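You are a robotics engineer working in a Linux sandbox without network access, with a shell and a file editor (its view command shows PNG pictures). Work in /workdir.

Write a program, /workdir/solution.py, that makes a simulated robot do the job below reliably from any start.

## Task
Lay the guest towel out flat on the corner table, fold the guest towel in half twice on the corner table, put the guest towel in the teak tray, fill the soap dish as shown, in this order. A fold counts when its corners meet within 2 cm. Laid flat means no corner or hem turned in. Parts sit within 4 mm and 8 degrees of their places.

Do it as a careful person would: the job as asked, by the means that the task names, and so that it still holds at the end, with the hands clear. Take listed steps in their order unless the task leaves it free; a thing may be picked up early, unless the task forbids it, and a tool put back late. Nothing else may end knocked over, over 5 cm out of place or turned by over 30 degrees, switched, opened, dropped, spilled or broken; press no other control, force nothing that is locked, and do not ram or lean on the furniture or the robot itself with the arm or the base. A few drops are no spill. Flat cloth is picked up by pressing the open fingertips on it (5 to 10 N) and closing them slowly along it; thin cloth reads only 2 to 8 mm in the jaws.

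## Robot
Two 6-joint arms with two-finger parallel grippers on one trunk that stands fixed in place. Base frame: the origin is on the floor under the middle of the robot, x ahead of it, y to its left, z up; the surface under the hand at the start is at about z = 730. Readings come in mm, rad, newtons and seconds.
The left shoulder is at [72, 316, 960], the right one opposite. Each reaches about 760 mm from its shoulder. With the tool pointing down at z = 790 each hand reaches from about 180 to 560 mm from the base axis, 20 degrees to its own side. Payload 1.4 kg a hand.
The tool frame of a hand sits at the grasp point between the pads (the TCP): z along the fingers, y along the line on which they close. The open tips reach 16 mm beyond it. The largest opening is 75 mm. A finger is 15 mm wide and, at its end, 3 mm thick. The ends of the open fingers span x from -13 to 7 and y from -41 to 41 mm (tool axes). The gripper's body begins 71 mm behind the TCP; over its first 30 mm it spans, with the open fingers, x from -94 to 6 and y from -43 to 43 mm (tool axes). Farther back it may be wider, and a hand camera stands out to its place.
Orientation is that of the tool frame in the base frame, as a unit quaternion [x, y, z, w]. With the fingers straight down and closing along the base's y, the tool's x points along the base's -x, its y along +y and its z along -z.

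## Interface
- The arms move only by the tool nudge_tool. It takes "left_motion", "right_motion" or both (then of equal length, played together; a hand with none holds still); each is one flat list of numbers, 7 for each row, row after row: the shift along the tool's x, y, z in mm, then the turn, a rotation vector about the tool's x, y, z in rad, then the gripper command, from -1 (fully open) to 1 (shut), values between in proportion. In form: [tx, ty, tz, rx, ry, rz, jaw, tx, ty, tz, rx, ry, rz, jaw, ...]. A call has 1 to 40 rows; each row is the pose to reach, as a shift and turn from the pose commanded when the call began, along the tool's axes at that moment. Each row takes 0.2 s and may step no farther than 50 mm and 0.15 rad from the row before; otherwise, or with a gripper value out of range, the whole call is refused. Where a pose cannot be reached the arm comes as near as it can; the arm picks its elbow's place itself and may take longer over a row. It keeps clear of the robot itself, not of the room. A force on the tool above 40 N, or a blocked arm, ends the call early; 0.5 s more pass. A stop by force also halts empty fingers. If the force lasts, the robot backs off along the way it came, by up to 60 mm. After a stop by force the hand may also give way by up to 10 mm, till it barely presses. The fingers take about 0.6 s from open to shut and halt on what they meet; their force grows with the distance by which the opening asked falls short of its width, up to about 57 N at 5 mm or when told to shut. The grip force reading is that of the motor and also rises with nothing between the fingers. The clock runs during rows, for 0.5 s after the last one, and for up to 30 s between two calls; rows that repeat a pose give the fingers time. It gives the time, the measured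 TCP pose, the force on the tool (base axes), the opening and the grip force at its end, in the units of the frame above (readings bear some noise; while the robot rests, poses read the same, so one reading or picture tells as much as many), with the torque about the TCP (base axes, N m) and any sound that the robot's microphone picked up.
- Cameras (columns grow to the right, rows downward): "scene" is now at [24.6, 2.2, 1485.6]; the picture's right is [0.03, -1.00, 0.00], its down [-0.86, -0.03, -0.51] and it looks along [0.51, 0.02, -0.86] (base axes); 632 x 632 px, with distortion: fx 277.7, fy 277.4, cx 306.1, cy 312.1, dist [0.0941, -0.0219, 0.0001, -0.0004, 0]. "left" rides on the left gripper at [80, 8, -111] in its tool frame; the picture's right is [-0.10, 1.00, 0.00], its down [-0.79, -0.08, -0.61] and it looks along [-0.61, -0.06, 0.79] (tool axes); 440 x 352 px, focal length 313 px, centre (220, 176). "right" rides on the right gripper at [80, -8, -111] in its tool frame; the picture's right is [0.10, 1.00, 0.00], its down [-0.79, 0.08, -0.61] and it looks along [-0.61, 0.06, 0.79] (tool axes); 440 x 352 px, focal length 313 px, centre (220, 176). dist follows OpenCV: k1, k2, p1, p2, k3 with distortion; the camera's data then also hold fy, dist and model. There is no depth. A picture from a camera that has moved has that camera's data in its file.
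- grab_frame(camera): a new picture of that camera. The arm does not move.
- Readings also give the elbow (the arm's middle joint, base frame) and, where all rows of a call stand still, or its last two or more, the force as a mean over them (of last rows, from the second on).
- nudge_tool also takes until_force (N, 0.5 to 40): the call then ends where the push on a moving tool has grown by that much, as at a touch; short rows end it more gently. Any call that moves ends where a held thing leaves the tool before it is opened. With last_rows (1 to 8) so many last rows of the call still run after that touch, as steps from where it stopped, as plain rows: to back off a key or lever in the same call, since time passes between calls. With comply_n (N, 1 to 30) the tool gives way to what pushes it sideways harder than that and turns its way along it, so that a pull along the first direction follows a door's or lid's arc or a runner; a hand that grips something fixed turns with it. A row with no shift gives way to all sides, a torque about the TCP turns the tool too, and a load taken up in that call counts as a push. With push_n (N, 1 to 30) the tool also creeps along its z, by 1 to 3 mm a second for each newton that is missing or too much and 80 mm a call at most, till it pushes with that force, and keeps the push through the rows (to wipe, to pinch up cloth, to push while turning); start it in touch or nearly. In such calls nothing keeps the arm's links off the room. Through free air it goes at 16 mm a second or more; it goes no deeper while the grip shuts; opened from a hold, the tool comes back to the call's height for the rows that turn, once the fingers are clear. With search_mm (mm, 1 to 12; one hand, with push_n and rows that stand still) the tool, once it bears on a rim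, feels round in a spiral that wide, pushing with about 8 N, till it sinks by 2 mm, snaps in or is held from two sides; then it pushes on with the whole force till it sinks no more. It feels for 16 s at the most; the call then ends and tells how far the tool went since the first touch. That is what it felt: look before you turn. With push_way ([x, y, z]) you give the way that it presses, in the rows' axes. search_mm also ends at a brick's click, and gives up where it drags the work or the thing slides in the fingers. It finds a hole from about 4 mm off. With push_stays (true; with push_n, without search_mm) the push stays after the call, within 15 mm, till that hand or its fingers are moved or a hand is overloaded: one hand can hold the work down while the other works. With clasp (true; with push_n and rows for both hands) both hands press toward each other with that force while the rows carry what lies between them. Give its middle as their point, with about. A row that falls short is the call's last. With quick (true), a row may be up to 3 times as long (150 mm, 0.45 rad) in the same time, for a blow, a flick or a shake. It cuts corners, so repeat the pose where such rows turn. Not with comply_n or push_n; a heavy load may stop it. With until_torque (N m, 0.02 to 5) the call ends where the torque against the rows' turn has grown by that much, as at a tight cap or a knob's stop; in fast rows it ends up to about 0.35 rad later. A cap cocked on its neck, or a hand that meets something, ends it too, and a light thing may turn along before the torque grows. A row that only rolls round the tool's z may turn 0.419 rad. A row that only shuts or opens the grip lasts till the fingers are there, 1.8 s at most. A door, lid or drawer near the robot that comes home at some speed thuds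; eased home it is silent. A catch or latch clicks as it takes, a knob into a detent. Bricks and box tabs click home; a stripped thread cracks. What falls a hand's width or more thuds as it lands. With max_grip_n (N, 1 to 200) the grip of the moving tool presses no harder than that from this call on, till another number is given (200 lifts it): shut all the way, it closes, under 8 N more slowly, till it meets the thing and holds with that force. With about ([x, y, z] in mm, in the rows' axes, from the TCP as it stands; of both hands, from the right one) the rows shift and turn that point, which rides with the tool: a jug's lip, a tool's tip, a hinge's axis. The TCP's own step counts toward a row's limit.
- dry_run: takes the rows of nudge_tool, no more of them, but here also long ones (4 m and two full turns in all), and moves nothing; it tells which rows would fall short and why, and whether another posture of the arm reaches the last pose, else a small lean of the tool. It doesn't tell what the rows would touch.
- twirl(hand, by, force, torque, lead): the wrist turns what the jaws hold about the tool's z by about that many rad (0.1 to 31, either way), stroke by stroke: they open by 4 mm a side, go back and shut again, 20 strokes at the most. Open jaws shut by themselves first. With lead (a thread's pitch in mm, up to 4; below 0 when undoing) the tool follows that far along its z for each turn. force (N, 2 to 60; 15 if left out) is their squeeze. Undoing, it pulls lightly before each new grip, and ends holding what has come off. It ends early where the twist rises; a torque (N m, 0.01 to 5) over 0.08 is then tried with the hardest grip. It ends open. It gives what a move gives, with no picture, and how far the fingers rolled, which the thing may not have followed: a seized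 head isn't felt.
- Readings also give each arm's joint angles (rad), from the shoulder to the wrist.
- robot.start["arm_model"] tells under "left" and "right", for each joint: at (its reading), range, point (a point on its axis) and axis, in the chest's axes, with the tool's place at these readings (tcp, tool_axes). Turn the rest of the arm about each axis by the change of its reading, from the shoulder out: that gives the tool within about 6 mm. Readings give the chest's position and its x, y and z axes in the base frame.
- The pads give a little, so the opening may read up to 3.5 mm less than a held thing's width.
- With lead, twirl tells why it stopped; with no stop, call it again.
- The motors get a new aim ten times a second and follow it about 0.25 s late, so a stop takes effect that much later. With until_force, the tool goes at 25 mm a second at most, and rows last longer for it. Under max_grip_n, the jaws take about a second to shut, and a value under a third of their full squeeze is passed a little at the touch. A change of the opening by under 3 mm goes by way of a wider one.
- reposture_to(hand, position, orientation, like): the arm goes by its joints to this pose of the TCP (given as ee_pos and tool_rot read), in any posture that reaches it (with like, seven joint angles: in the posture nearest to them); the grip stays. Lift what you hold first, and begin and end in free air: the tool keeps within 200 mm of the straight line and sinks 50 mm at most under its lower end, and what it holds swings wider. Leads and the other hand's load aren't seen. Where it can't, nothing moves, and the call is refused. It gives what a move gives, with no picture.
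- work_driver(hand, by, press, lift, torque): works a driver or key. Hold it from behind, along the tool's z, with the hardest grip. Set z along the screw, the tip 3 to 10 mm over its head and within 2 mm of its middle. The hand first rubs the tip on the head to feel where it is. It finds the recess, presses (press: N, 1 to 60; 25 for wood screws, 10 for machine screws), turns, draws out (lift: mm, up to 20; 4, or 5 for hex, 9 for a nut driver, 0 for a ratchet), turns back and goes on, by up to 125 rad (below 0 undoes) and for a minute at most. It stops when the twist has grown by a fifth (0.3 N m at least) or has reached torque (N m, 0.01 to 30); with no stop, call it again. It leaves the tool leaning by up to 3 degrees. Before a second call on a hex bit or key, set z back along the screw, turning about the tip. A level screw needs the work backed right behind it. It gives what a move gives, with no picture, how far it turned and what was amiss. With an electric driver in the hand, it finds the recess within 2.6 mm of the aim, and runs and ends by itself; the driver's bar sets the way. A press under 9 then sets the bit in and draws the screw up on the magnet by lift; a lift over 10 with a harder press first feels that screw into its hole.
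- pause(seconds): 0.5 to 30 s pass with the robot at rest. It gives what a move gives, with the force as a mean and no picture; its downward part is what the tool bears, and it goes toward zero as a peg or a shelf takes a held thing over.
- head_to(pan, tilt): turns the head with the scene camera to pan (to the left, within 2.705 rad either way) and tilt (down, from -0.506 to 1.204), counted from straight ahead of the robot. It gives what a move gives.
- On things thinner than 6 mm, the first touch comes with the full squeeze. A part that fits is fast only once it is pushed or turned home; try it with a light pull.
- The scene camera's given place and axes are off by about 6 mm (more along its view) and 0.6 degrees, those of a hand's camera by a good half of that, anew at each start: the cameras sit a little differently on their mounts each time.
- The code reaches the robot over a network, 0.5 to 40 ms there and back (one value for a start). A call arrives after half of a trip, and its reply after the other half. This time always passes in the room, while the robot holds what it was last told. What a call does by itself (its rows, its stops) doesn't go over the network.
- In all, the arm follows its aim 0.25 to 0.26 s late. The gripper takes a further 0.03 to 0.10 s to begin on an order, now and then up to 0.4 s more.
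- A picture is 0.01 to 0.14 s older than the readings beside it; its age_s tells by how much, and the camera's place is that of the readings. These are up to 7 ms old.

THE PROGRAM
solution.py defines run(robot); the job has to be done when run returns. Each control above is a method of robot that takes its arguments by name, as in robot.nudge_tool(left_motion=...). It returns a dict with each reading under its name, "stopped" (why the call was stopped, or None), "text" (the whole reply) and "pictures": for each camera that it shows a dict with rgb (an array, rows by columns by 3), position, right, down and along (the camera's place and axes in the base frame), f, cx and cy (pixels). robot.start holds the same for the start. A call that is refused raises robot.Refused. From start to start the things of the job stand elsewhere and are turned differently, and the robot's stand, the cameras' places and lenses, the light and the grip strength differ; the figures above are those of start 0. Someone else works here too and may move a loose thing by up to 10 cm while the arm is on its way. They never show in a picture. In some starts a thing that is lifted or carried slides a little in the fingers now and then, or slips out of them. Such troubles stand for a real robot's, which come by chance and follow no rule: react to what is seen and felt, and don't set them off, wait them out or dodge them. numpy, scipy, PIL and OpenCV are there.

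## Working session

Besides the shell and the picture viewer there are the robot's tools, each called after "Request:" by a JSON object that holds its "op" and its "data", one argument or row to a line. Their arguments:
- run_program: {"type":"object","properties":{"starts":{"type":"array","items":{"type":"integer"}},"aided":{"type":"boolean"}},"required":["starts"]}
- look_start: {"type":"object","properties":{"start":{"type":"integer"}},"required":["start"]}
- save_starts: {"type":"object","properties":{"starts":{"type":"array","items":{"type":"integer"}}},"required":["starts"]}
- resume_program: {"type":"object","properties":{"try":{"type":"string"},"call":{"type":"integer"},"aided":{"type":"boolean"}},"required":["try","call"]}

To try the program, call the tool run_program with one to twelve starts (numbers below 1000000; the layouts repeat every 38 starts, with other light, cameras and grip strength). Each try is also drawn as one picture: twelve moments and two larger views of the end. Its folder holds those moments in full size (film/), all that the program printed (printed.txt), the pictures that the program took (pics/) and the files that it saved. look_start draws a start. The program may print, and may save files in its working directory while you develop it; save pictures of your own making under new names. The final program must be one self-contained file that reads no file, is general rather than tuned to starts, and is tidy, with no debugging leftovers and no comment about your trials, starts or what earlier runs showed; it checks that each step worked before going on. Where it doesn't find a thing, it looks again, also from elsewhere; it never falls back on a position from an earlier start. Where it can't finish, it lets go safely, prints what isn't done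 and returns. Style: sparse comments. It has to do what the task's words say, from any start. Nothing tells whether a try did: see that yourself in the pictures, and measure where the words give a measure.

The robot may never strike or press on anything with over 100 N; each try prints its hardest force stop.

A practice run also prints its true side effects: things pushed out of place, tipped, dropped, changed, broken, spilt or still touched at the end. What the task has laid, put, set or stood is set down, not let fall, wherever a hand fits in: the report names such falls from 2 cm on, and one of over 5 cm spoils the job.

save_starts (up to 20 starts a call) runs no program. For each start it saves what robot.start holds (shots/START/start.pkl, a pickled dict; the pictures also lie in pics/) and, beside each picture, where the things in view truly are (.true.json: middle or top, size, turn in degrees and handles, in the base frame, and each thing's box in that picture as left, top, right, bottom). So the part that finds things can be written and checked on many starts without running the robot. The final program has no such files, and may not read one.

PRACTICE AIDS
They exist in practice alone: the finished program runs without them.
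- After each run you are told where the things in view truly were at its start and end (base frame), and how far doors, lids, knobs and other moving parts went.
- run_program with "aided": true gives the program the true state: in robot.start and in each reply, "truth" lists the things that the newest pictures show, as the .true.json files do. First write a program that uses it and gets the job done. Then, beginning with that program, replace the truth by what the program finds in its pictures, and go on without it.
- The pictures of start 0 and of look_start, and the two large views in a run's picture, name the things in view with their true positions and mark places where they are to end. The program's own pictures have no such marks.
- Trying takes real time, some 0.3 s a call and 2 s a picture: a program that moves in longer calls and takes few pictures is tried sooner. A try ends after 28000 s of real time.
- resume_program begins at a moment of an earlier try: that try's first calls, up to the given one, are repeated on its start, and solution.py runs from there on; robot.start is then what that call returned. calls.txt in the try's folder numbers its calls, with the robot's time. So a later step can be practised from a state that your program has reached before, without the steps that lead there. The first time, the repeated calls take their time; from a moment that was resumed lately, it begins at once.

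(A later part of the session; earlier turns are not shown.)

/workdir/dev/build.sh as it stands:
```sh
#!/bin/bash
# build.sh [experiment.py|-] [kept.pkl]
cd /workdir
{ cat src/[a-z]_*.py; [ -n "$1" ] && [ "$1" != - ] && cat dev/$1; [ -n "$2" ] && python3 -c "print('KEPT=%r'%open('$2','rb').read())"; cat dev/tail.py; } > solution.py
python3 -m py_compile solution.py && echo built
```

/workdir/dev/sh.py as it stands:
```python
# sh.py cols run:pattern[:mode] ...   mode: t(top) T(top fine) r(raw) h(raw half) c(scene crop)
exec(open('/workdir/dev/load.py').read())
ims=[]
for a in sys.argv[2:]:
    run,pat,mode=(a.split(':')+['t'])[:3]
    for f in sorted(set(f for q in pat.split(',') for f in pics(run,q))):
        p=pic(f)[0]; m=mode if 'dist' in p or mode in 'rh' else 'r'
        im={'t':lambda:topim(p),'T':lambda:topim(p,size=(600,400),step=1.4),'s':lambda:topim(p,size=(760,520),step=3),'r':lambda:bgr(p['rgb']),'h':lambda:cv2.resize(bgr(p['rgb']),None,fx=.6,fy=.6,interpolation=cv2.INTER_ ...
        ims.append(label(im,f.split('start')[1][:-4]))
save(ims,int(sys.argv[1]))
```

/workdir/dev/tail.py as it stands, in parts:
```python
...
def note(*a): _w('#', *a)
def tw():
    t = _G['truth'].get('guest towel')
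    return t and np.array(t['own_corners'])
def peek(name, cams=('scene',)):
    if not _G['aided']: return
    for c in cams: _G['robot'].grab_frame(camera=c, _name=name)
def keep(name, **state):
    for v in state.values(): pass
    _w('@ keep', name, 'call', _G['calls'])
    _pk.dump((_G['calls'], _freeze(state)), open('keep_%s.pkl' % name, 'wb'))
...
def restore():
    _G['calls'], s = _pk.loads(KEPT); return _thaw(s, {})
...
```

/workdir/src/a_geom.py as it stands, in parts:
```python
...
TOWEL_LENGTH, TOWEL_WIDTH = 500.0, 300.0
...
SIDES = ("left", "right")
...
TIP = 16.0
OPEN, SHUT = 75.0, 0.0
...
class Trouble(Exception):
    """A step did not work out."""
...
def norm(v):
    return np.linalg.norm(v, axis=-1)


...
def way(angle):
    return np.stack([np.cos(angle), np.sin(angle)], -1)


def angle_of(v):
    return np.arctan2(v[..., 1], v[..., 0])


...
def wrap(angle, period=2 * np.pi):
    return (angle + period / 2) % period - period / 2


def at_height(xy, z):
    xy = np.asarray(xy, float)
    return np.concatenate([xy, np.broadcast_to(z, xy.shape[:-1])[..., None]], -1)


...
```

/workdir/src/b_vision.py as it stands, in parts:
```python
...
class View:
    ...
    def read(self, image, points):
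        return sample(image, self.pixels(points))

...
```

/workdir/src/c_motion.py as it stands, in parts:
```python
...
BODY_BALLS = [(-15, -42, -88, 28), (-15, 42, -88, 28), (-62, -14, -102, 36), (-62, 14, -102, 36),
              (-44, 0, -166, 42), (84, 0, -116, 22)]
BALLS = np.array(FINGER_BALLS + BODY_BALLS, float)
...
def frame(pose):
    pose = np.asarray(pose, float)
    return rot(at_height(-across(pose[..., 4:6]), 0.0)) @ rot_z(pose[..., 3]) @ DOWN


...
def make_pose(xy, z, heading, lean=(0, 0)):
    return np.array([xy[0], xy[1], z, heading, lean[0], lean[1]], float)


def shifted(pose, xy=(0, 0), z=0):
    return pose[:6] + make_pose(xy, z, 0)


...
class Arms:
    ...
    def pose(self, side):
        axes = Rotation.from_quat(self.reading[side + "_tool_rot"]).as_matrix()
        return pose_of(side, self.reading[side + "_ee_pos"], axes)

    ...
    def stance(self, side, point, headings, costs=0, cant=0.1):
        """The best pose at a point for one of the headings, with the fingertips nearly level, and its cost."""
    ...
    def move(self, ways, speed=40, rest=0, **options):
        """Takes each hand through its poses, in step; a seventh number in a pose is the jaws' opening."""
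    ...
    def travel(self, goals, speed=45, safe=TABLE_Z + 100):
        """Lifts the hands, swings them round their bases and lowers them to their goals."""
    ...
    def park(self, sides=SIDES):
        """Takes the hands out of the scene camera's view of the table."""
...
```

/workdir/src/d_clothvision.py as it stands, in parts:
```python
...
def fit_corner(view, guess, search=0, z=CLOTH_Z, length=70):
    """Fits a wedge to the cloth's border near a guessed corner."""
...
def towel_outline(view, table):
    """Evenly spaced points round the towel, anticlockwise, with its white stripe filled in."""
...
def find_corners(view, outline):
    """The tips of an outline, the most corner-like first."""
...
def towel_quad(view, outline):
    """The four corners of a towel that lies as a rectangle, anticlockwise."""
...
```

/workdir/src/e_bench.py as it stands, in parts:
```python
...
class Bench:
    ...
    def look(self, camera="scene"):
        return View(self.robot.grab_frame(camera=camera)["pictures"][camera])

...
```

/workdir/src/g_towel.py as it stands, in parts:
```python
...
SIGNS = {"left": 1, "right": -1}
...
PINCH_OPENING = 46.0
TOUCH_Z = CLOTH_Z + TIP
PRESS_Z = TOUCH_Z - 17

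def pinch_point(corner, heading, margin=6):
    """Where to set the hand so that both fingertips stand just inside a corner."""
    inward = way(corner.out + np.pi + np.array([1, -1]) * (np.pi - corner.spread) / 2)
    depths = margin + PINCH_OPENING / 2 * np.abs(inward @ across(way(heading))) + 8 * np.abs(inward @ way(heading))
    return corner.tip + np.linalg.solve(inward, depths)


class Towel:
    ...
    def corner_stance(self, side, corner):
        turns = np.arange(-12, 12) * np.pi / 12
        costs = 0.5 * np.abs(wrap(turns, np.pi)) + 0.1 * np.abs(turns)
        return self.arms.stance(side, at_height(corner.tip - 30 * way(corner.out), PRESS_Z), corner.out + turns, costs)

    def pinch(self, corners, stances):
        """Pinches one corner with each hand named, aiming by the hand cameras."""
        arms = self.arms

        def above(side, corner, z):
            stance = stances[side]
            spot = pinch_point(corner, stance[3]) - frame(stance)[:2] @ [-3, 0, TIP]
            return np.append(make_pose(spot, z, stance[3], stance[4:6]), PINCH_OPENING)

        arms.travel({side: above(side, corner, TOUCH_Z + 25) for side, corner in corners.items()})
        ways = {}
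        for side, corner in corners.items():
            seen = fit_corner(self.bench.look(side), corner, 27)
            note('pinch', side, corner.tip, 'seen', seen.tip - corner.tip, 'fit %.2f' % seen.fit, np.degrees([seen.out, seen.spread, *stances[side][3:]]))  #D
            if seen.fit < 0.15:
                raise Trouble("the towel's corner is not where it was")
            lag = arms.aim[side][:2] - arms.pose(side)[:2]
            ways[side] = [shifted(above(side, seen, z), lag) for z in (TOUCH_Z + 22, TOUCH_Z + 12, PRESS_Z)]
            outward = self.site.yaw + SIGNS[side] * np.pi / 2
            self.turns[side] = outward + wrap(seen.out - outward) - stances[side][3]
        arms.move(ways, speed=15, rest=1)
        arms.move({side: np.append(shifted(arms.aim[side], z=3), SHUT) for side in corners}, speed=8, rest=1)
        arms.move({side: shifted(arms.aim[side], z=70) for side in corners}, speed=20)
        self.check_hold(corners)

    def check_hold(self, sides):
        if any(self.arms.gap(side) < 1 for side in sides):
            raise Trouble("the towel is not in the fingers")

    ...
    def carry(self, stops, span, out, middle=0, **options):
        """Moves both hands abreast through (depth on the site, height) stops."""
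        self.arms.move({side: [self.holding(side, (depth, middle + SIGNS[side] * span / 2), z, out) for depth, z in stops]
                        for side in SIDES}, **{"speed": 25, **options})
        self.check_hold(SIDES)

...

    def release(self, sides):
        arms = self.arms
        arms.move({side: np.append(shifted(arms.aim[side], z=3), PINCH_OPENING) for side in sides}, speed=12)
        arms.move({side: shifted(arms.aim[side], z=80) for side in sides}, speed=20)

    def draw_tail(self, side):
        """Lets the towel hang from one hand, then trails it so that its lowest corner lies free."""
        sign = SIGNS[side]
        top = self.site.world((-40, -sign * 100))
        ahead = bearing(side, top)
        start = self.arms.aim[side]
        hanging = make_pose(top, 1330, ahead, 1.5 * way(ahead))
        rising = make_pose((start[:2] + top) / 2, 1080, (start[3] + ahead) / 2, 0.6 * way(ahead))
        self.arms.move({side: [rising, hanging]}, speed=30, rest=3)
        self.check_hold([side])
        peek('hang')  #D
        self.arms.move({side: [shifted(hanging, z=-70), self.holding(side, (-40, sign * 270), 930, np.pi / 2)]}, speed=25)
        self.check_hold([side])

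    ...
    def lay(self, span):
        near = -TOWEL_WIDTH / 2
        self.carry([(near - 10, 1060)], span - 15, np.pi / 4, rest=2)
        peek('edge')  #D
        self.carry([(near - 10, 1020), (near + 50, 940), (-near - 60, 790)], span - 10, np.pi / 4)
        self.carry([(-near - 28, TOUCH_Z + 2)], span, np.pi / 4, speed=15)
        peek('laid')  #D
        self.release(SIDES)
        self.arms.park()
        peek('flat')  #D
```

```bash
cd /workdir; grep -E '^#|!!' runs/013_start2/log.txt | cut -c1-200; python3 dev/sh.py 4 013:_t:h
```

```text
# {} z [749.3 748.3] F [5.9, 14.1] shut [3.9, 7.8] lift [3.9, 3.9] [54.7, 54.6] 131.7
# {'roll': 5} z [751.6 750.2] F [6.7, 9.9] shut [3.2, 4.1] lift [3.2, 4.1] [54.8, 41.1] 140.1
# {'roll': -5} z [756.1 750. ] F [7.1, 8.5] shut [2.8, 3.9] lift [2.8, 3.9] [51.9, 54.1] 153.2
# {'roll': 9} z [753.2 751.1] F [6.1, 15.8] shut [0.0, 0.0] lift [0.0, 0.0] [41.0, 38.5] 163.3
# {'roll': -9} z [753.6 750.8] F [7.3, 13.5] shut [0.0, 0.0] lift [0.0, 0.0] [42.2, 33.8] 171.3
# {'op': 30} z [754.8 748.2] F [6.4, 8.6] shut [0.9, 0.0] lift [0.7, 0.0] [0.0, 42.8] 179.8
# {'op': 22} z [749.2 748.3] F [5.0, 13.4] shut [0.0, 0.0] lift [0.0, 0.0] [17.1, 4.0] 189.7
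# {'dep': 8} z [751.4 749.2] F [3.2, 6.5] shut [6.7, 6.0] lift [6.4, 6.0] [5.9, 6.4] 197.7
# {'dep': 30} z [752.2 747.9] F [11.4, 12.9] shut [4.1, 8.5] lift [4.1, 4.1] [52.0, 54.9] 206.7
# {'lean': 0.55} z [759.8 745.2] F [5.6, 5.3] shut [4.1, 6.4] lift [4.1, 3.9] [54.5, 55.0] 216.1
# {'n': 2} z [751.4 748.3] F [4.9, 8.7] shut [5.1, 5.3] lift [4.8, 5.1] [12.7, 9.5] 226.2
# {'mg': 10} z [755.3 748.7] F [6.7, 8.3] shut [14.0, 12.0] lift [4.1, 4.1] [13.3, 11.8] 235.8
```

View /workdir/v/s.png

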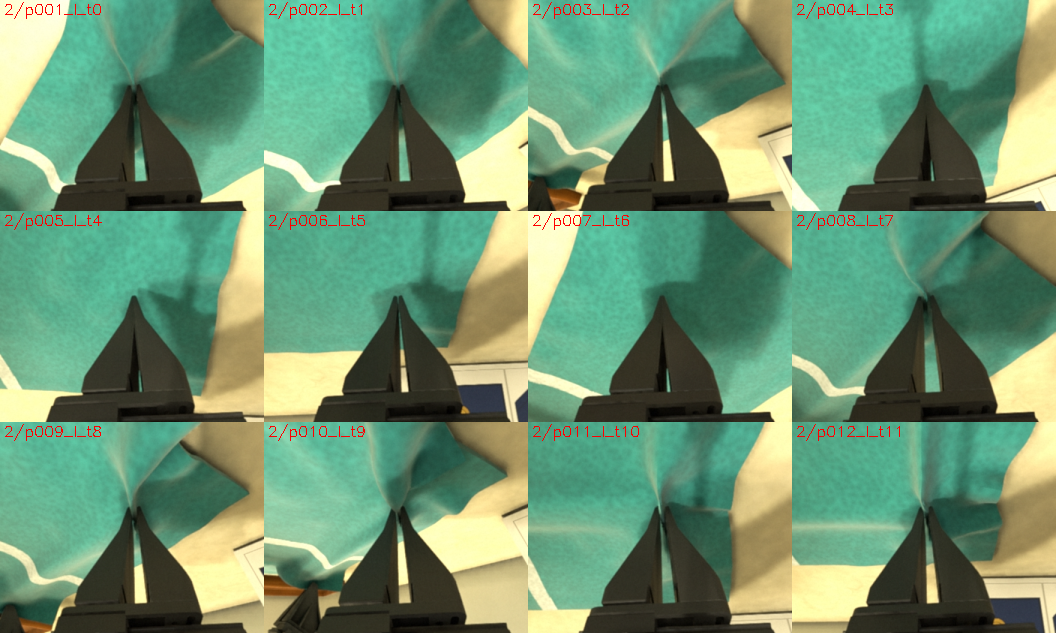

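```bash
cd /workdir/dev; python3 - <<'E'
s=open('../src/g_towel.py').read()
s=s.replace("""        arms.move({side: np.append(shifted(arms.aim[side], z=3), SHUT) for side in corners}, speed=8, rest=1)
        arms.move({side: shifted(arms.aim[side], z=70) for side in corners}, speed=20)
""","""        peek('press', list(corners))  #D
        arms.move({side: np.append(shifted(arms.aim[side], z=7), SHUT) for side in corners}, speed=14, rest=1)
        arms.move({side: shifted(arms.aim[side], z=35) for side in corners}, speed=20)
""")
open('../src/g_towel.py','w').write(s)
E
cat > x3.py <<'E'
def quad(w):
    v=w.bench.look(); Q=towel_quad(v,towel_outline(v,w.bench.table)); c=np.mean([q.tip for q in Q],0)
    return {('far' if (q.tip-c)@w.site.axes[0]>0 else 'near','left' if (q.tip-c)@w.site.axes[1]>0 else 'right'):q for q in Q}
def experiment(robot):
    S=restore(); w=S['w']; a=w.arms; b=w.bench
    Q=quad(w); H={'left':-1.57,'right':0.}
    st={s:a.stance(s,at_height(pinch_point(Q['near',s],H[s]),PRESS_Z),H[s])[0] for s in SIDES}
    w.pinch({s:Q['near',s] for s in SIDES},st)
    W={}
    for s in SIDES:
        p0=a.aim[s][:2]; p1=pinch_point(Q['far',s],H[s])-[23*(s=='left'),0]
        W[s]=[make_pose(p0+(p1-p0)*t,TOUCH_Z+h,H[s]) for t,h in ((.15,60),(.45,100),(.8,60),(1,8))]
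    a.move(W,speed=20,rest=1); peek('a',('scene','left','right'))
    w.release(SIDES); peek('b',('scene','left','right'))
E
./build.sh x3.py runs/012_start2/keep_flat.pkl
```

```text
built
```

Request:
{"op": "resume_program", "data": {
  "try": "012_start2",
  "call": 56,
  "aided": true
}}

```text
start 2: the program ran to its end; ended at 142 s after 18 calls; force stops 0; side effects: none; picture: runs/014_start2/film.png
truly, at the start (base frame, mm): guest towel middle [342.0, -125.0, 753.0], its own corners [[376.0, -24.0, 733.0], [297.0, -169.0, 733.0], [317.0, -290.0, 733.0], [432.0, -25.0, 733.0]], 24% lying open; corner table top [495.0, -170.0, 730.0], turned -90.0 degrees; vanity tray top [424.0, -401.0, 736.0], turned -89.0 degrees; soap drainer middle [317.0, 299.0, 741.0], turned 66.0 degrees; soap bar middle [333.0, 147.0, 740.0], turned -42.0 degrees; dish lid middle [533.0, 249.0, 756.0], turned 95.0 degrees; soap dish middle [432.0, 220.0, 738.0], turned -90.0 degrees; teak tray middle [424.0, -401.0, 744.0], turned -89.0 degrees
truly, at the end (base frame, mm): guest towel middle [481.0, -225.0, 738.0], its own corners [[464.0, 21.0, 752.0], [496.0, -470.0, 746.0], [564.0, -471.0, 733.0], [547.0, 26.0, 733.0]], 47% lying open; corner table top [495.0, -170.0, 730.0], turned -90.0 degrees; soap bar middle [333.0, 147.0, 740.0], turned -42.0 degrees; teak tray middle [419.0, -606.0, 744.0], turned -91.0 degrees; leaflet middle [692.0, 160.0, 863.0], turned -90.0 degrees
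calls 74 sim 141.8 real 99
```

```bash
cd /workdir; cut -c1-200 runs/014_start2/log.txt; python3 dev/sh.py 3 014:_a,_b,press:T
```

```text
57 pic p001_s [[279,49,733],[238,-446,741],[519,-467,736],[557,9,733]] 0.95 742.0
58 t128  l n27 [302.2  28.7 775. ] [-90   0   0] F [0 1 1] g 45.5 r n27 [ 242.6 -427.6  773. ] [ 0  0 11] F [0 0 2] g 46.2
59 pic p002_l
# pinch left [272.9  47.9] seen [  4.  -18.8] fit 0.44 [125.2  89.4 -90.    0.   -0. ]
60 pic p003_r
# pinch right [ 230.7 -456.1] seen [ 9.5 17.2] fit 0.50 [-134.8   94.6    0.     2.3    0. ]
61 t131  l n10 [303.4   8.8 748.4] [-90   1   0] F [-3  3  7] g 45.5 r n10 [ 247.1 -410.5  750. ] [ 0 -6  0] F [ 3  0 15] g 46.2 !! None ["right hand out of reach, approached as far as the arm can: ro
62 pic p004_l_press
63 pic p005_r_press
64 t133  l n5 [305.2   4.  749.7] [-90   1  -1] F [ 2 -4  4] g 4.4 r n5 [ 245.8 -407.4  752.1] [  0 -15   0] F [0 1 8] g 4.6
65 t134  l n2 [303.3   5.3 770.4] [-90   0  -1] F [ 0 -1 -2] g 4.4 r n2 [ 245.6 -405.1  776.3] [  0 -14   1] F [ 0  0 -1] g 4.6
66 t138  l n18 [496.4 -19.4 760.2] [-90   6 -10] F [-5  2  6] g 4.4 r n18 [ 498.7 -441.5  758. ] [0 0 1] F [-2  2  3] g 4.6
67 pic p006_s_a [[480,12,748],[488,-454,744],[559,-478,733],[556,16,733]] 0.46 760.0
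68 pic p007_l_a
69 pic p008_r_a
70 t140  l n4 [508.1 -17.9 761.3] [-90   8 -11] F [ 3 -3  6] g 45.5 r n4 [ 505.2 -445.   757.6] [0 1 0] F [1 0 1] g 46.2
71 t142  l n4 [498.3  -6.5 819.1] [-90   8  -8] F [-6  5  0] g 45.8 r n4 [ 502.8 -446.3  827.2] [0 1 1] F [-6  2 -1] g 46.2
72 pic p009_s_b [[464,21,752],[496,-470,746],[564,-471,733],[547,26,733]] 0.47 753.0
73 pic p010_l_b
74 pic p011_r_b
```

View /workdir/v/s.png

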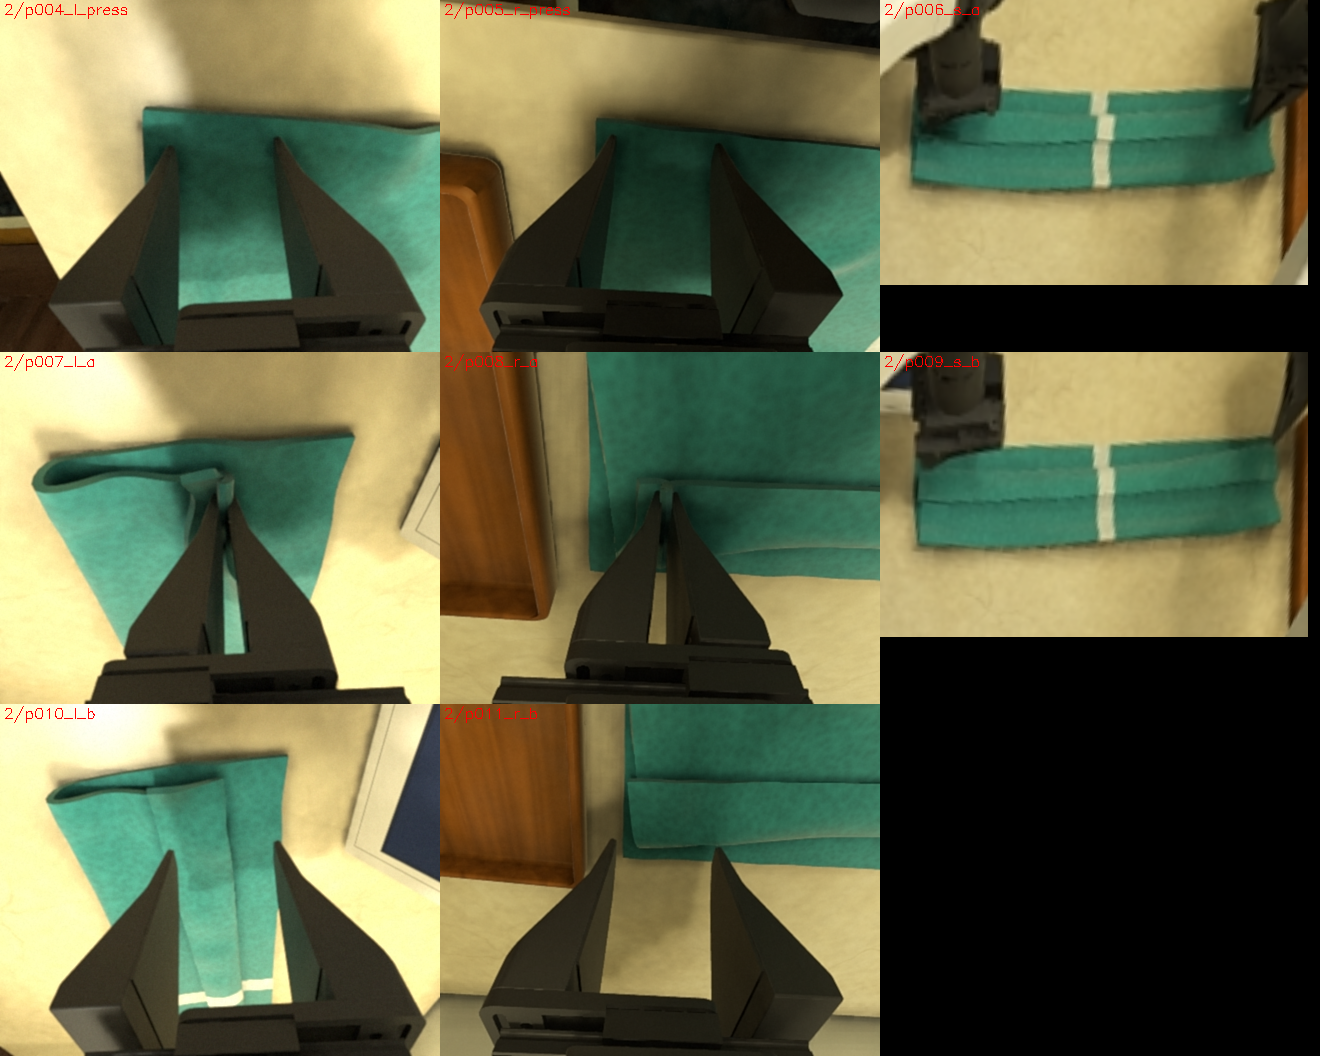

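```bash
cd /workdir/dev; grep '!!' ../runs/014_start2/log.txt | cut -c130-; python3 - <<'E'
s=open('x3.py').read()
a=s.index("    Q=quad(w)")
s=s[:a]+'''    Q=quad(w); H={'left':-0.8,'right':0.8}
    st={s:a.stance(s,at_height(pinch_point(Q['near',s],H[s]),PRESS_Z),H[s])[0] for s in SIDES}
    w.pinch({s:Q['near',s] for s in SIDES},st)
    span=norm(a.pose('left')[:2]-a.pose('right')[:2]); note('span',span)
    o=3*np.pi/4
    w.carry([(-100,850),(-80,1000),(-110,1050)],span-35,o,rest=3); peek('a')
    w.carry([(-110,1020),(-70,960),(10,880),(50,865)],span-35,o,speed=20); peek('b',('scene','left','right'))
    w.carry([(20,850),(-50,785)],span-35,o,speed=15); peek('c',('scene','left','right'))
    K=tw(); W={}
    for s,(i,j) in (('left',(0,3)),('right',(1,2))):
        W[s]=shifted(a.aim[s],(K[j]-K[i])[:2]); W[s][2]=TOUCH_Z+6
    a.move(W,speed=12,rest=1); peek('d',('scene','left','right'))
    w.release(SIDES); peek('e',('left','right')); a.park(); peek('e'); keep('half',w=w)
'''
open('x4.py','w').write(s)
E
./build.sh x4.py runs/012_start2/keep_flat.pkl
```

```text
!! None ["right hand out of reach, approached as far as the arm can: row 9 (row 9: the arm would meet the robot's body; short by 4.0 mm and 0.122 rad)"]
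built
```

Request:
{"op": "resume_program", "data": {
  "try": "012_start2",
  "call": 56,
  "aided": true
}}

```text
start 2: the program ran to its end; ended at 166 s after 29 calls; force stops 0; side effects: none; picture: runs/015_start2/film.png
truly, at the start (base frame, mm): guest towel middle [342.0, -125.0, 753.0], its own corners [[376.0, -24.0, 733.0], [297.0, -169.0, 733.0], [317.0, -290.0, 733.0], [432.0, -25.0, 733.0]], 24% lying open; corner table top [495.0, -170.0, 730.0], turned -90.0 degrees; vanity tray top [424.0, -401.0, 736.0], turned -89.0 degrees; soap drainer middle [317.0, 299.0, 741.0], turned 66.0 degrees; soap bar middle [333.0, 147.0, 740.0], turned -42.0 degrees; dish lid middle [533.0, 249.0, 756.0], turned 95.0 degrees; soap dish middle [432.0, 220.0, 738.0], turned -90.0 degrees; teak tray middle [424.0, -401.0, 744.0], turned -89.0 degrees
truly, at the end (base frame, mm): guest towel middle [358.0, -209.0, 737.0], its own corners [[345.0, 30.0, 759.0], [293.0, -448.0, 746.0], [289.0, -450.0, 733.0], [349.0, 39.0, 733.0]], 52% lying open; corner table top [495.0, -170.0, 730.0], turned -90.0 degrees; vanity tray top [419.0, -606.0, 736.0], turned -91.0 degrees; soap drainer middle [317.0, 299.0, 741.0], turned 66.0 degrees; soap bar middle [333.0, 147.0, 740.0], turned -42.0 degrees; dish lid middle [533.0, 249.0, 756.0], turned 95.0 degrees
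calls 85 sim 166.3 real 239
```

```bash
cd /workdir; grep -v '_[lr]_' runs/015_start2/log.txt | cut -c1-200 ; python3 dev/sh.py 3 015:_b,_c,_d,_e:T
```

```text
57 pic p001_s [[279,49,733],[238,-446,741],[519,-467,736],[557,9,733]] 0.95 742.0
58 t127  l n21 [292.1  17.  776.8] [-46   0   0] F [0 1 1] g 45.5 r n21 [ 256.3 -432.9  773.8] [46  0  0] F [ 0 -1  2] g 46.2
59 pic p002_l
# pinch left [272.9  47.9] seen [ -2.5 -14.2] fit 0.76 [123.7  88.3 -45.8   0.   -0. ]
60 pic p003_r
# pinch right [ 230.7 -456.1] seen [ 5. 15.] fit 0.47 [-135.5   94.6   45.8    0.     0. ]
61 t129  l n6 [288.3   0.6 748.5] [-46   0   0] F [-3  5  8] g 45.5 r n6 [ 261.4 -417.3  748.2] [46  0  0] F [-1  3 23] g 46.2
64 t131  l n5 [288.2  -9.9 749.6] [-46   0  -2] F [ 0 -1  5] g 4.6 r n5 [ 258.3 -415.1  748.5] [46 -1  0] F [-2  4 13] g 4.6
65 t132  l n2 [286.6  -7.3 770.1] [-46   0  -2] F [ 0 -2 -2] g 4.4 r n2 [ 257.  -410.2  771.1] [46 -1  1] F [ 0  1 -3] g 3.9
# span 403.99
66 t136  l n17 [ 282.8  -28.5 1046.4] [-38   9 -11] F [ 1 -1 -1] g 4.4 r n17 [ 264.9 -392.8 1046.6] [44  5 -5] F [ 0  0 -2] g 3.9
67 pic p006_s_a [[266,12,1027],[234,-417,1037],[268,-447,784],[295,20,796]] 0.21 1044.0
68 t139  l n15 [437.  -35.5 866. ] [-37   8  -6] F [-9  6 -1] g 4.4 r n15 [ 424.6 -402.   864.3] [44  0  0] F [-5  0 -1] g 3.9
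69 pic p007_s_b [[413,5,851],[394,-425,851],[292,-450,733],[348,38,733]] 0.58 863.0
72 t142  l n10 [341.3 -28.9 783.3] [-38   0   0] F [ 6 -7 -2] g 4.4 r n10 [ 327.  -397.8  784.8] [44  0  0] F [1 0 0] g 3.9
73 pic p010_s_c [[323,13,778],[297,-418,771],[292,-450,733],[348,38,733]] 0.52 779.0
76 t144  l n5 [365.  -16.1 760.4] [-38   1  -2] F [-1 -2  1] g 4.4 r n5 [ 321.5 -423.   755.2] [44  0  2] F [ 3  2 -1] g 3.9
77 pic p013_s_d [[345,23,753],[294,-443,747],[291,-450,733],[349,39,733]] 0.52 757.0
80 t160  l n4 [364.5  -6.9 759.4] [-37   0  -1] F [-3  2  0] g 46.5 r n4 [ 321.2 -427.7  756.9] [44  0  0] F [ 2  0 -1] g 46.0
81 t162  l n4 [365.5  -3.3 835.6] [-37   0   0] F [ 0 -1 -1] g 46.5 r n4 [ 319.8 -428.1  837.6] [44  0  1] F [ 0  0 -1] g 46.0
84 t166  l n20 [ 335.2  487.6 1211. ] [34 71 49] F [2 0 4] g 46.5 r n20 [ 339.5 -476.3 1207. ] [-32  72 -46] F [ 0  1 -1] g 46.0
85 pic p018_s_e [[345,30,759],[293,-448,746],[289,-450,733],[349,39,733]] 0.52 759.0
@ keep half call 85
```

View /workdir/v/s.png

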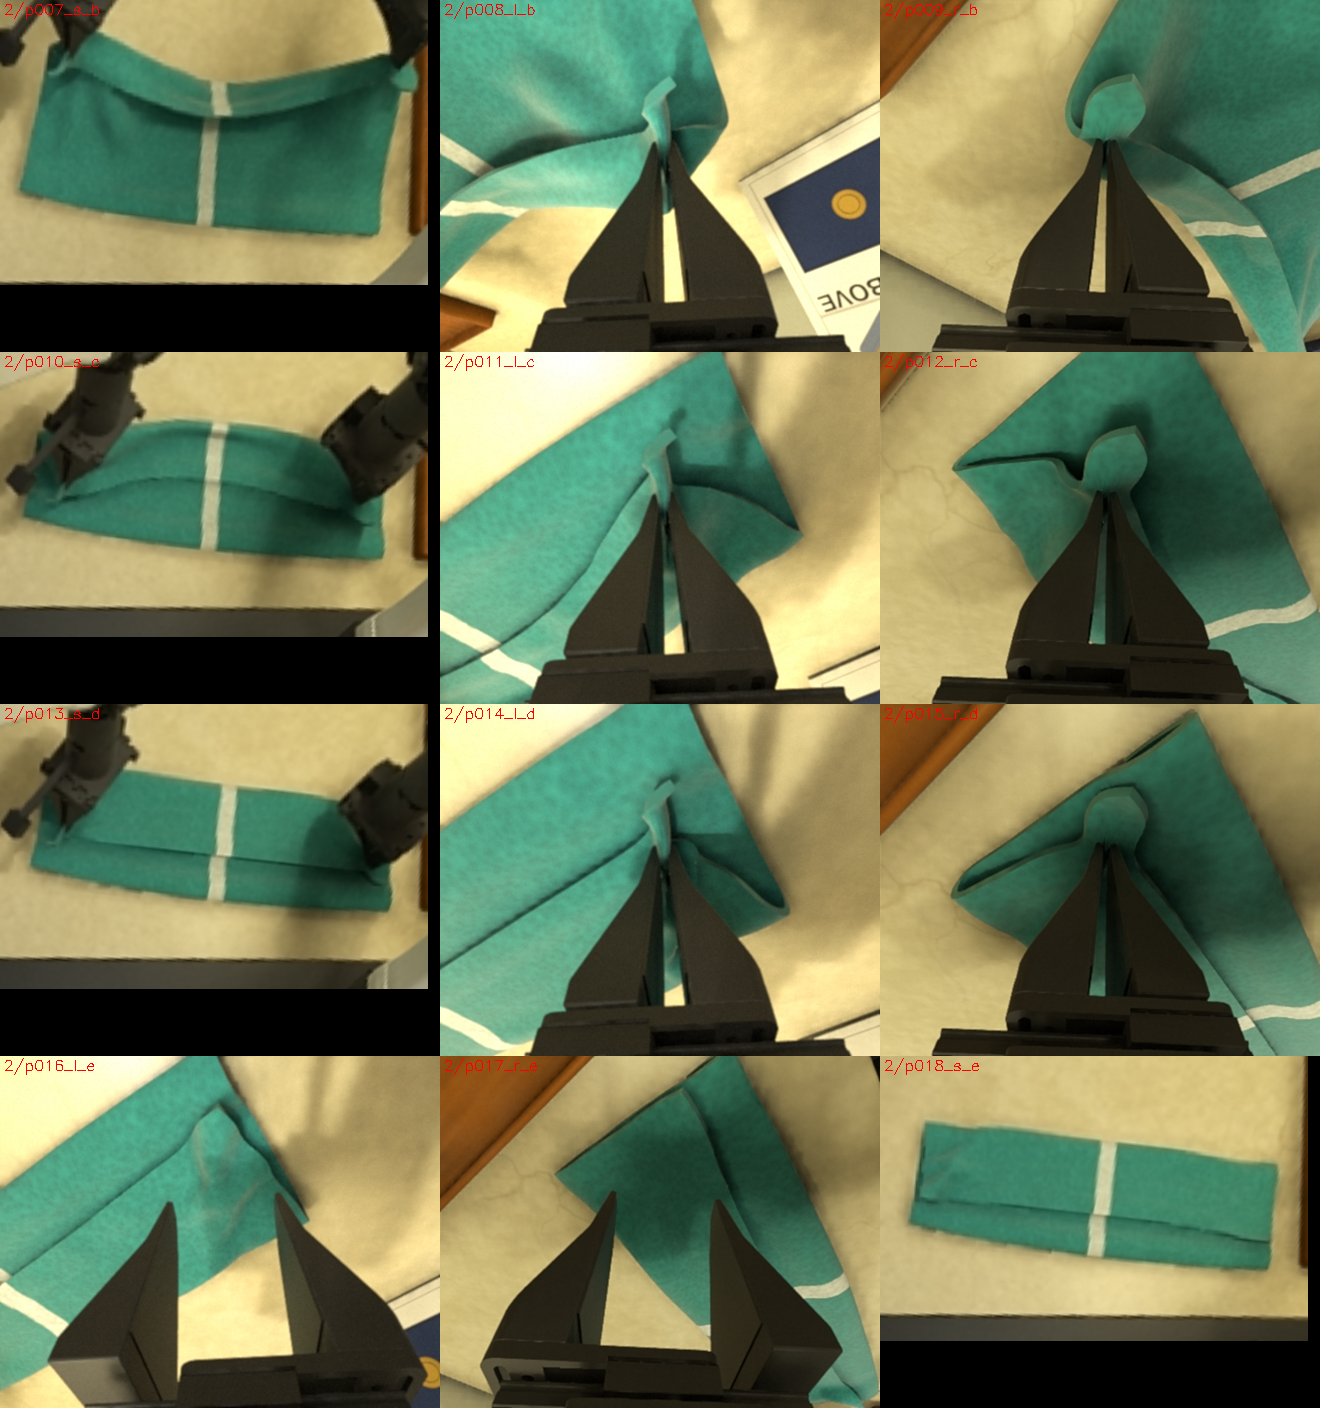

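```bash
cd /workdir/dev; python3 - <<'E'
s=open('../src/g_towel.py').read()
a=s.index("    def pinch(self"); b=s.index("    def check_hold")
s=s[:a]+'''    def quad(self):
        """The corners of the towel's outline by name, as in ("near", "left")."""
        view = self.bench.look()
        outline = towel_outline(view, self.bench.table)
        corners = towel_quad(view, outline)
        first = np.argmax([np.cos(corner.out - self.site.yaw - np.pi / 4) for corner in corners])
        names = (("far", "left"), ("near", "left"), ("near", "right"), ("far", "right"))
        return dict(zip(names, corners[first:] + corners[:first])), outline

    def pinch(self, corners, stances):
        """Pinches one corner with each hand named, aiming by the hand cameras; gives the poses of the pinches."""
        arms = self.arms

        def above(side, corner, z):
            stance = stances[side]
            spot = pinch_point(corner, stance[3]) - frame(stance)[:2] @ [-3, 0, TIP]
            return np.append(make_pose(spot, z, stance[3], stance[4:6]), PINCH_OPENING)

        arms.travel({side: above(side, corner, TOUCH_Z + 25) for side, corner in corners.items()})
        ways, poses = {}, {}
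        for side, corner in corners.items():
            seen = fit_corner(self.bench.look(side), corner, 27)
            note('pinch', side, corner.tip, 'seen', seen.tip - corner.tip, 'fit %.2f' % seen.fit, np.degrees([seen.out, seen.spread, *stances[side][3:]]))  #D
            if seen.fit < 0.15:
                raise Trouble("the towel's corner is not where it was")
            lag = arms.aim[side][:2] - arms.pose(side)[:2]
            poses[side] = above(side, seen, TOUCH_Z)[:6]
            ways[side] = [shifted(poses[side], lag, z) for z in (22, 12, -PRESS)]
            outward = self.site.yaw + SIGNS[side] * np.pi / 2
            self.turns[side] = outward + wrap(seen.out - outward) - stances[side][3]
        arms.move(ways, speed=15, rest=1)
        peek('press', list(corners))  #D
        arms.move({side: np.append(shifted(arms.aim[side], self.give(side, corners), 6), SHUT) for side in corners},
                  speed=14, rest=1)
        arms.move({side: shifted(arms.aim[side], z=45) for side in corners}, speed=20)
        self.check_hold(corners)
        return poses

    def give(self, side, sides):
        """How far a hand yields to the other while their pinches shorten the edge between them."""
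        return -SIGNS[side] * self.site.axes[1] * 0.33 * PINCH_OPENING * (len(sides) - 1)

'''+s[b:]
a=s.index("    def release(self"); b=s.index("    def draw_tail")
s=s[:a]+'''    def release(self, sides):
        """Undoes the pinches: the fingertips spread the cloth again as they open."""
        arms = self.arms
        arms.move({side: shifted(arms.aim[side], z=-14) for side in sides}, speed=10)
        arms.move({side: np.append(shifted(arms.aim[side], -self.give(side, sides), 6), PINCH_OPENING) for side in sides},
                  speed=14, rest=1)
        arms.move({side: shifted(arms.aim[side], z=80) for side in sides}, speed=20)

'''+s[b:]
s=s.replace("PRESS_Z = TOUCH_Z - 17","PRESS = 17.0\nPRESS_Z = TOUCH_Z - PRESS")
s+='''    def fold_lengthwise(self):
        """Lifts the near edge, trails the other half out under it and lays the corners on each other."""
        arms, near, out = self.arms, -TOWEL_WIDTH / 2, 3 * np.pi / 4
        quad, _ = self.quad()
        corners = {side: quad["near", side] for side in SIDES}
        poses = self.pinch(corners, {side: self.corner_stance(side, corners[side])[0] for side in SIDES})
        span = norm(arms.pose("left")[:2] - arms.pose("right")[:2]) - 5
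        self.carry([(near + 50, 850), (near + 70, 1000), (near + 10, 1050)], span, out, rest=3)
        peek('a')  #D
        self.carry([(near + 15, 1015), (near + 120, 975), (near + 215, 920), (near + 190, 870)], span, out, speed=20)
        view = self.bench.look()
        found = find_corners(view, towel_outline(view, self.bench.table))
        ways = {}
        for side in SIDES:
            heading = self.site.yaw + SIGNS[side] * out
            lower = max(found, key=lambda corner: corner.tip @ way(heading))
            note('lower', side, lower.tip, lower.fit, np.degrees([lower.out, lower.spread]))  #D
            goal = shifted(poses[side], lower.tip - corners[side].tip + self.give(side, SIDES))
            ways[side] = [shifted(goal, back * self.site.axes[0], up) for back, up in ((70, 105), (25, 60), (0, 14))]
        arms.move(ways, speed=15, rest=1)
        peek('d', ('scene', 'left', 'right'))  #D
        self.release(SIDES)
        arms.park()


'''
s=s.replace("        peek('flat')  #D\n\n\n","        peek('flat')  #D\n\n")
open('../src/g_towel.py','w').write(s)
s=open('../src/c_motion.py').read()
s=s.replace("(84, 0, -116, 22)","(86, 0, -118, 30)")
open('../src/c_motion.py','w').write(s)
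E
cat > x5.py <<'E'
def experiment(robot):
    S=restore(); w=S['w']; a=w.arms; b=w.bench
    w.fold_lengthwise(); peek('e'); keep('half',w=w)
    Q,o=w.quad(); c=np.mean([q.tip for q in Q.values()],0); h=angle_of(Q['near','left'].tip-Q['near','right'].tip)-np.pi/2
    s='right'; P=make_pose(c+[5,12],TOUCH_Z+6,h)
    a.travel({s:np.append(shifted(P,z=25),70)}); a.move({s:shifted(P,z=-20)},speed=15,rest=1); peek('f',[s])
    a.move({s:np.append(shifted(P,z=-14),0)},speed=14,rest=1); peek('g',[s])
    a.move({s:shifted(P,z=100)},speed=20); peek('h',[s,'scene'])
    a.move({s:shifted(P,z=290)},speed=20,rest=2); peek('i',[s,'scene'])
E
./build.sh x5.py runs/012_start2/keep_flat.pkl
```

```text
built
```

Request:
{"op": "resume_program", "data": {
  "try": "012_start2",
  "call": 56,
  "aided": true
}}

```text
start 2: the program ran to its end; ended at 133 s after 9 calls; force stops 0; side effects: guest towel is still touched; picture: runs/016_start2/film.png
truly, at the start (base frame, mm): guest towel middle [342.0, -125.0, 753.0], its own corners [[376.0, -24.0, 733.0], [297.0, -169.0, 733.0], [317.0, -290.0, 733.0], [432.0, -25.0, 733.0]], 24% lying open; corner table top [495.0, -170.0, 730.0], turned -90.0 degrees; vanity tray top [424.0, -401.0, 736.0], turned -89.0 degrees; soap drainer middle [317.0, 299.0, 741.0], turned 66.0 degrees; soap bar middle [333.0, 147.0, 740.0], turned -42.0 degrees; dish lid middle [533.0, 249.0, 756.0], turned 95.0 degrees; soap dish middle [432.0, 220.0, 738.0], turned -90.0 degrees; teak tray middle [424.0, -401.0, 744.0], turned -89.0 degrees
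truly, at the end (base frame, mm): guest towel middle [386.0, -211.0, 734.0], its own corners [[272.0, 33.0, 760.0], [228.0, -441.0, 739.0], [515.0, -470.0, 733.0], [551.0, 19.0, 733.0]], 93% lying open; vanity tray top [419.0, -606.0, 736.0], turned -91.0 degrees; soap bar middle [333.0, 147.0, 740.0], turned -42.0 degrees; soap dish middle [432.0, 220.0, 738.0], turned -90.0 degrees; teak tray middle [419.0, -606.0, 744.0], turned -91.0 degrees; leaflet middle [692.0, 160.0, 863.0], turned -90.0 degrees
ile "solution.py", line 860, in fold_lengthwise
    poses = self.pinch(corners, {side: self.corner_stance(side, corners[side])[0] for side in SIDES})
  File "solution.py", line 765, in pinch
    self.check_hold(corners)
    ~~~~~~~~~~~~~~~^^^^^^^^^
  File "solution.py", line 774, in check_hold
    raise Trouble("the towel is not in the fingers")
<run_path>.Trouble: the towel is not in the fingers

calls 65 sim 132.7 real 42
```

```bash
cd /workdir; grep -v '_[lr]_' runs/016_start2/log.txt | cut -c1-170 | tail -n 27; python3 dev/sh.py 4 016:_d,_e,_f,_g,_h,_i:T; python3 -c "
import cv2; i=cv2.imread('v/s.png'); cv2.imwrite('v/s.png',cv2.resize(i,None,fx=.7,fy=.7,interpolation=cv2.INTER_AREA))"
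```

```text
57 pic p001_s [[279,49,733],[238,-446,741],[519,-467,736],[557,9,733]] 0.95 742.0
58 t128  l n24 [295.7  18.7 777.6] [-55   1   0] F [0 1 2] g 45.5 r n24 [ 260.5 -427.7  774.1] [-135    0    0] F [0 0 3] g 46.2
59 pic p002_l
# pinch left [272.9  47.9] seen [ -1.  -14.8] fit 0.73 [123.   89.4 -54.8   0.   -0. ]
60 pic p003_r
# pinch right [ 230.7 -456.1] seen [ 5.8 10. ] fit 0.71 [-134.8   90.  -134.8   -0.    -0. ]
61 t130  l n6 [290.9   2.  748.4] [-55   0   0] F [-2  2  7] g 45.5 r n6 [ 266.9 -416.4  747.9] [-135    1    1] F [-5 -1 26] g 46.2
64 t132  l n5 [288.2  -8.3 748.5] [-55  -1   1] F [-4  5  6] g 3.9 r n5 [ 274.5 -403.7  747.7] [-135    2    1] F [-4 -2 16] g 3.7
65 t133  l n3 [287.7  -7.6 758.7] [-55  -1   1] F [0 1 0] g 3.9 r n3 [ 267.8 -397.4  762. ] [-135    1    1] F [1 0 0] g 0.0 !! stopped in row 3 (right hand): the held th
Traceback (most recent call last):
  File "solution.py", line 952, in run
    try: _main(_G['robot'])
         ~~~~~^^^^^^^^^^^^^
  File "solution.py", line 882, in experiment
    w.fold_lengthwise(); peek('e'); keep('half',w=w)
    ~~~~~~~~~~~~~~~~~^^
  File "solution.py", line 860, in fold_lengthwise
    poses = self.pinch(corners, {side: self.corner_stance(side, corners[side])[0] for side in SIDES})
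  File "solution.py", line 765, in pinch
    self.check_hold(corners)
    ~~~~~~~~~~~~~~~^^^^^^^^^
  File "solution.py", line 774, in check_hold
    raise Trouble("the towel is not in the fingers")
<run_path>.Trouble: the towel is not in the fingers
Traceback (most recent call last):
  File "/workdir/dev/sh.py", line 10, in <module>
    save(ims,int(sys.argv[1]))
    ~~~~^^^^^^^^^^^^^^^^^^^^^^
  File "<string>", line 10, in save
  File "/workdir/dev/mont.py", line 3, in mont
    h=max(i.shape[0] for i in ims); w=max(i.shape[1] for i in ims)
ValueError: max() iterable argument is empty
```

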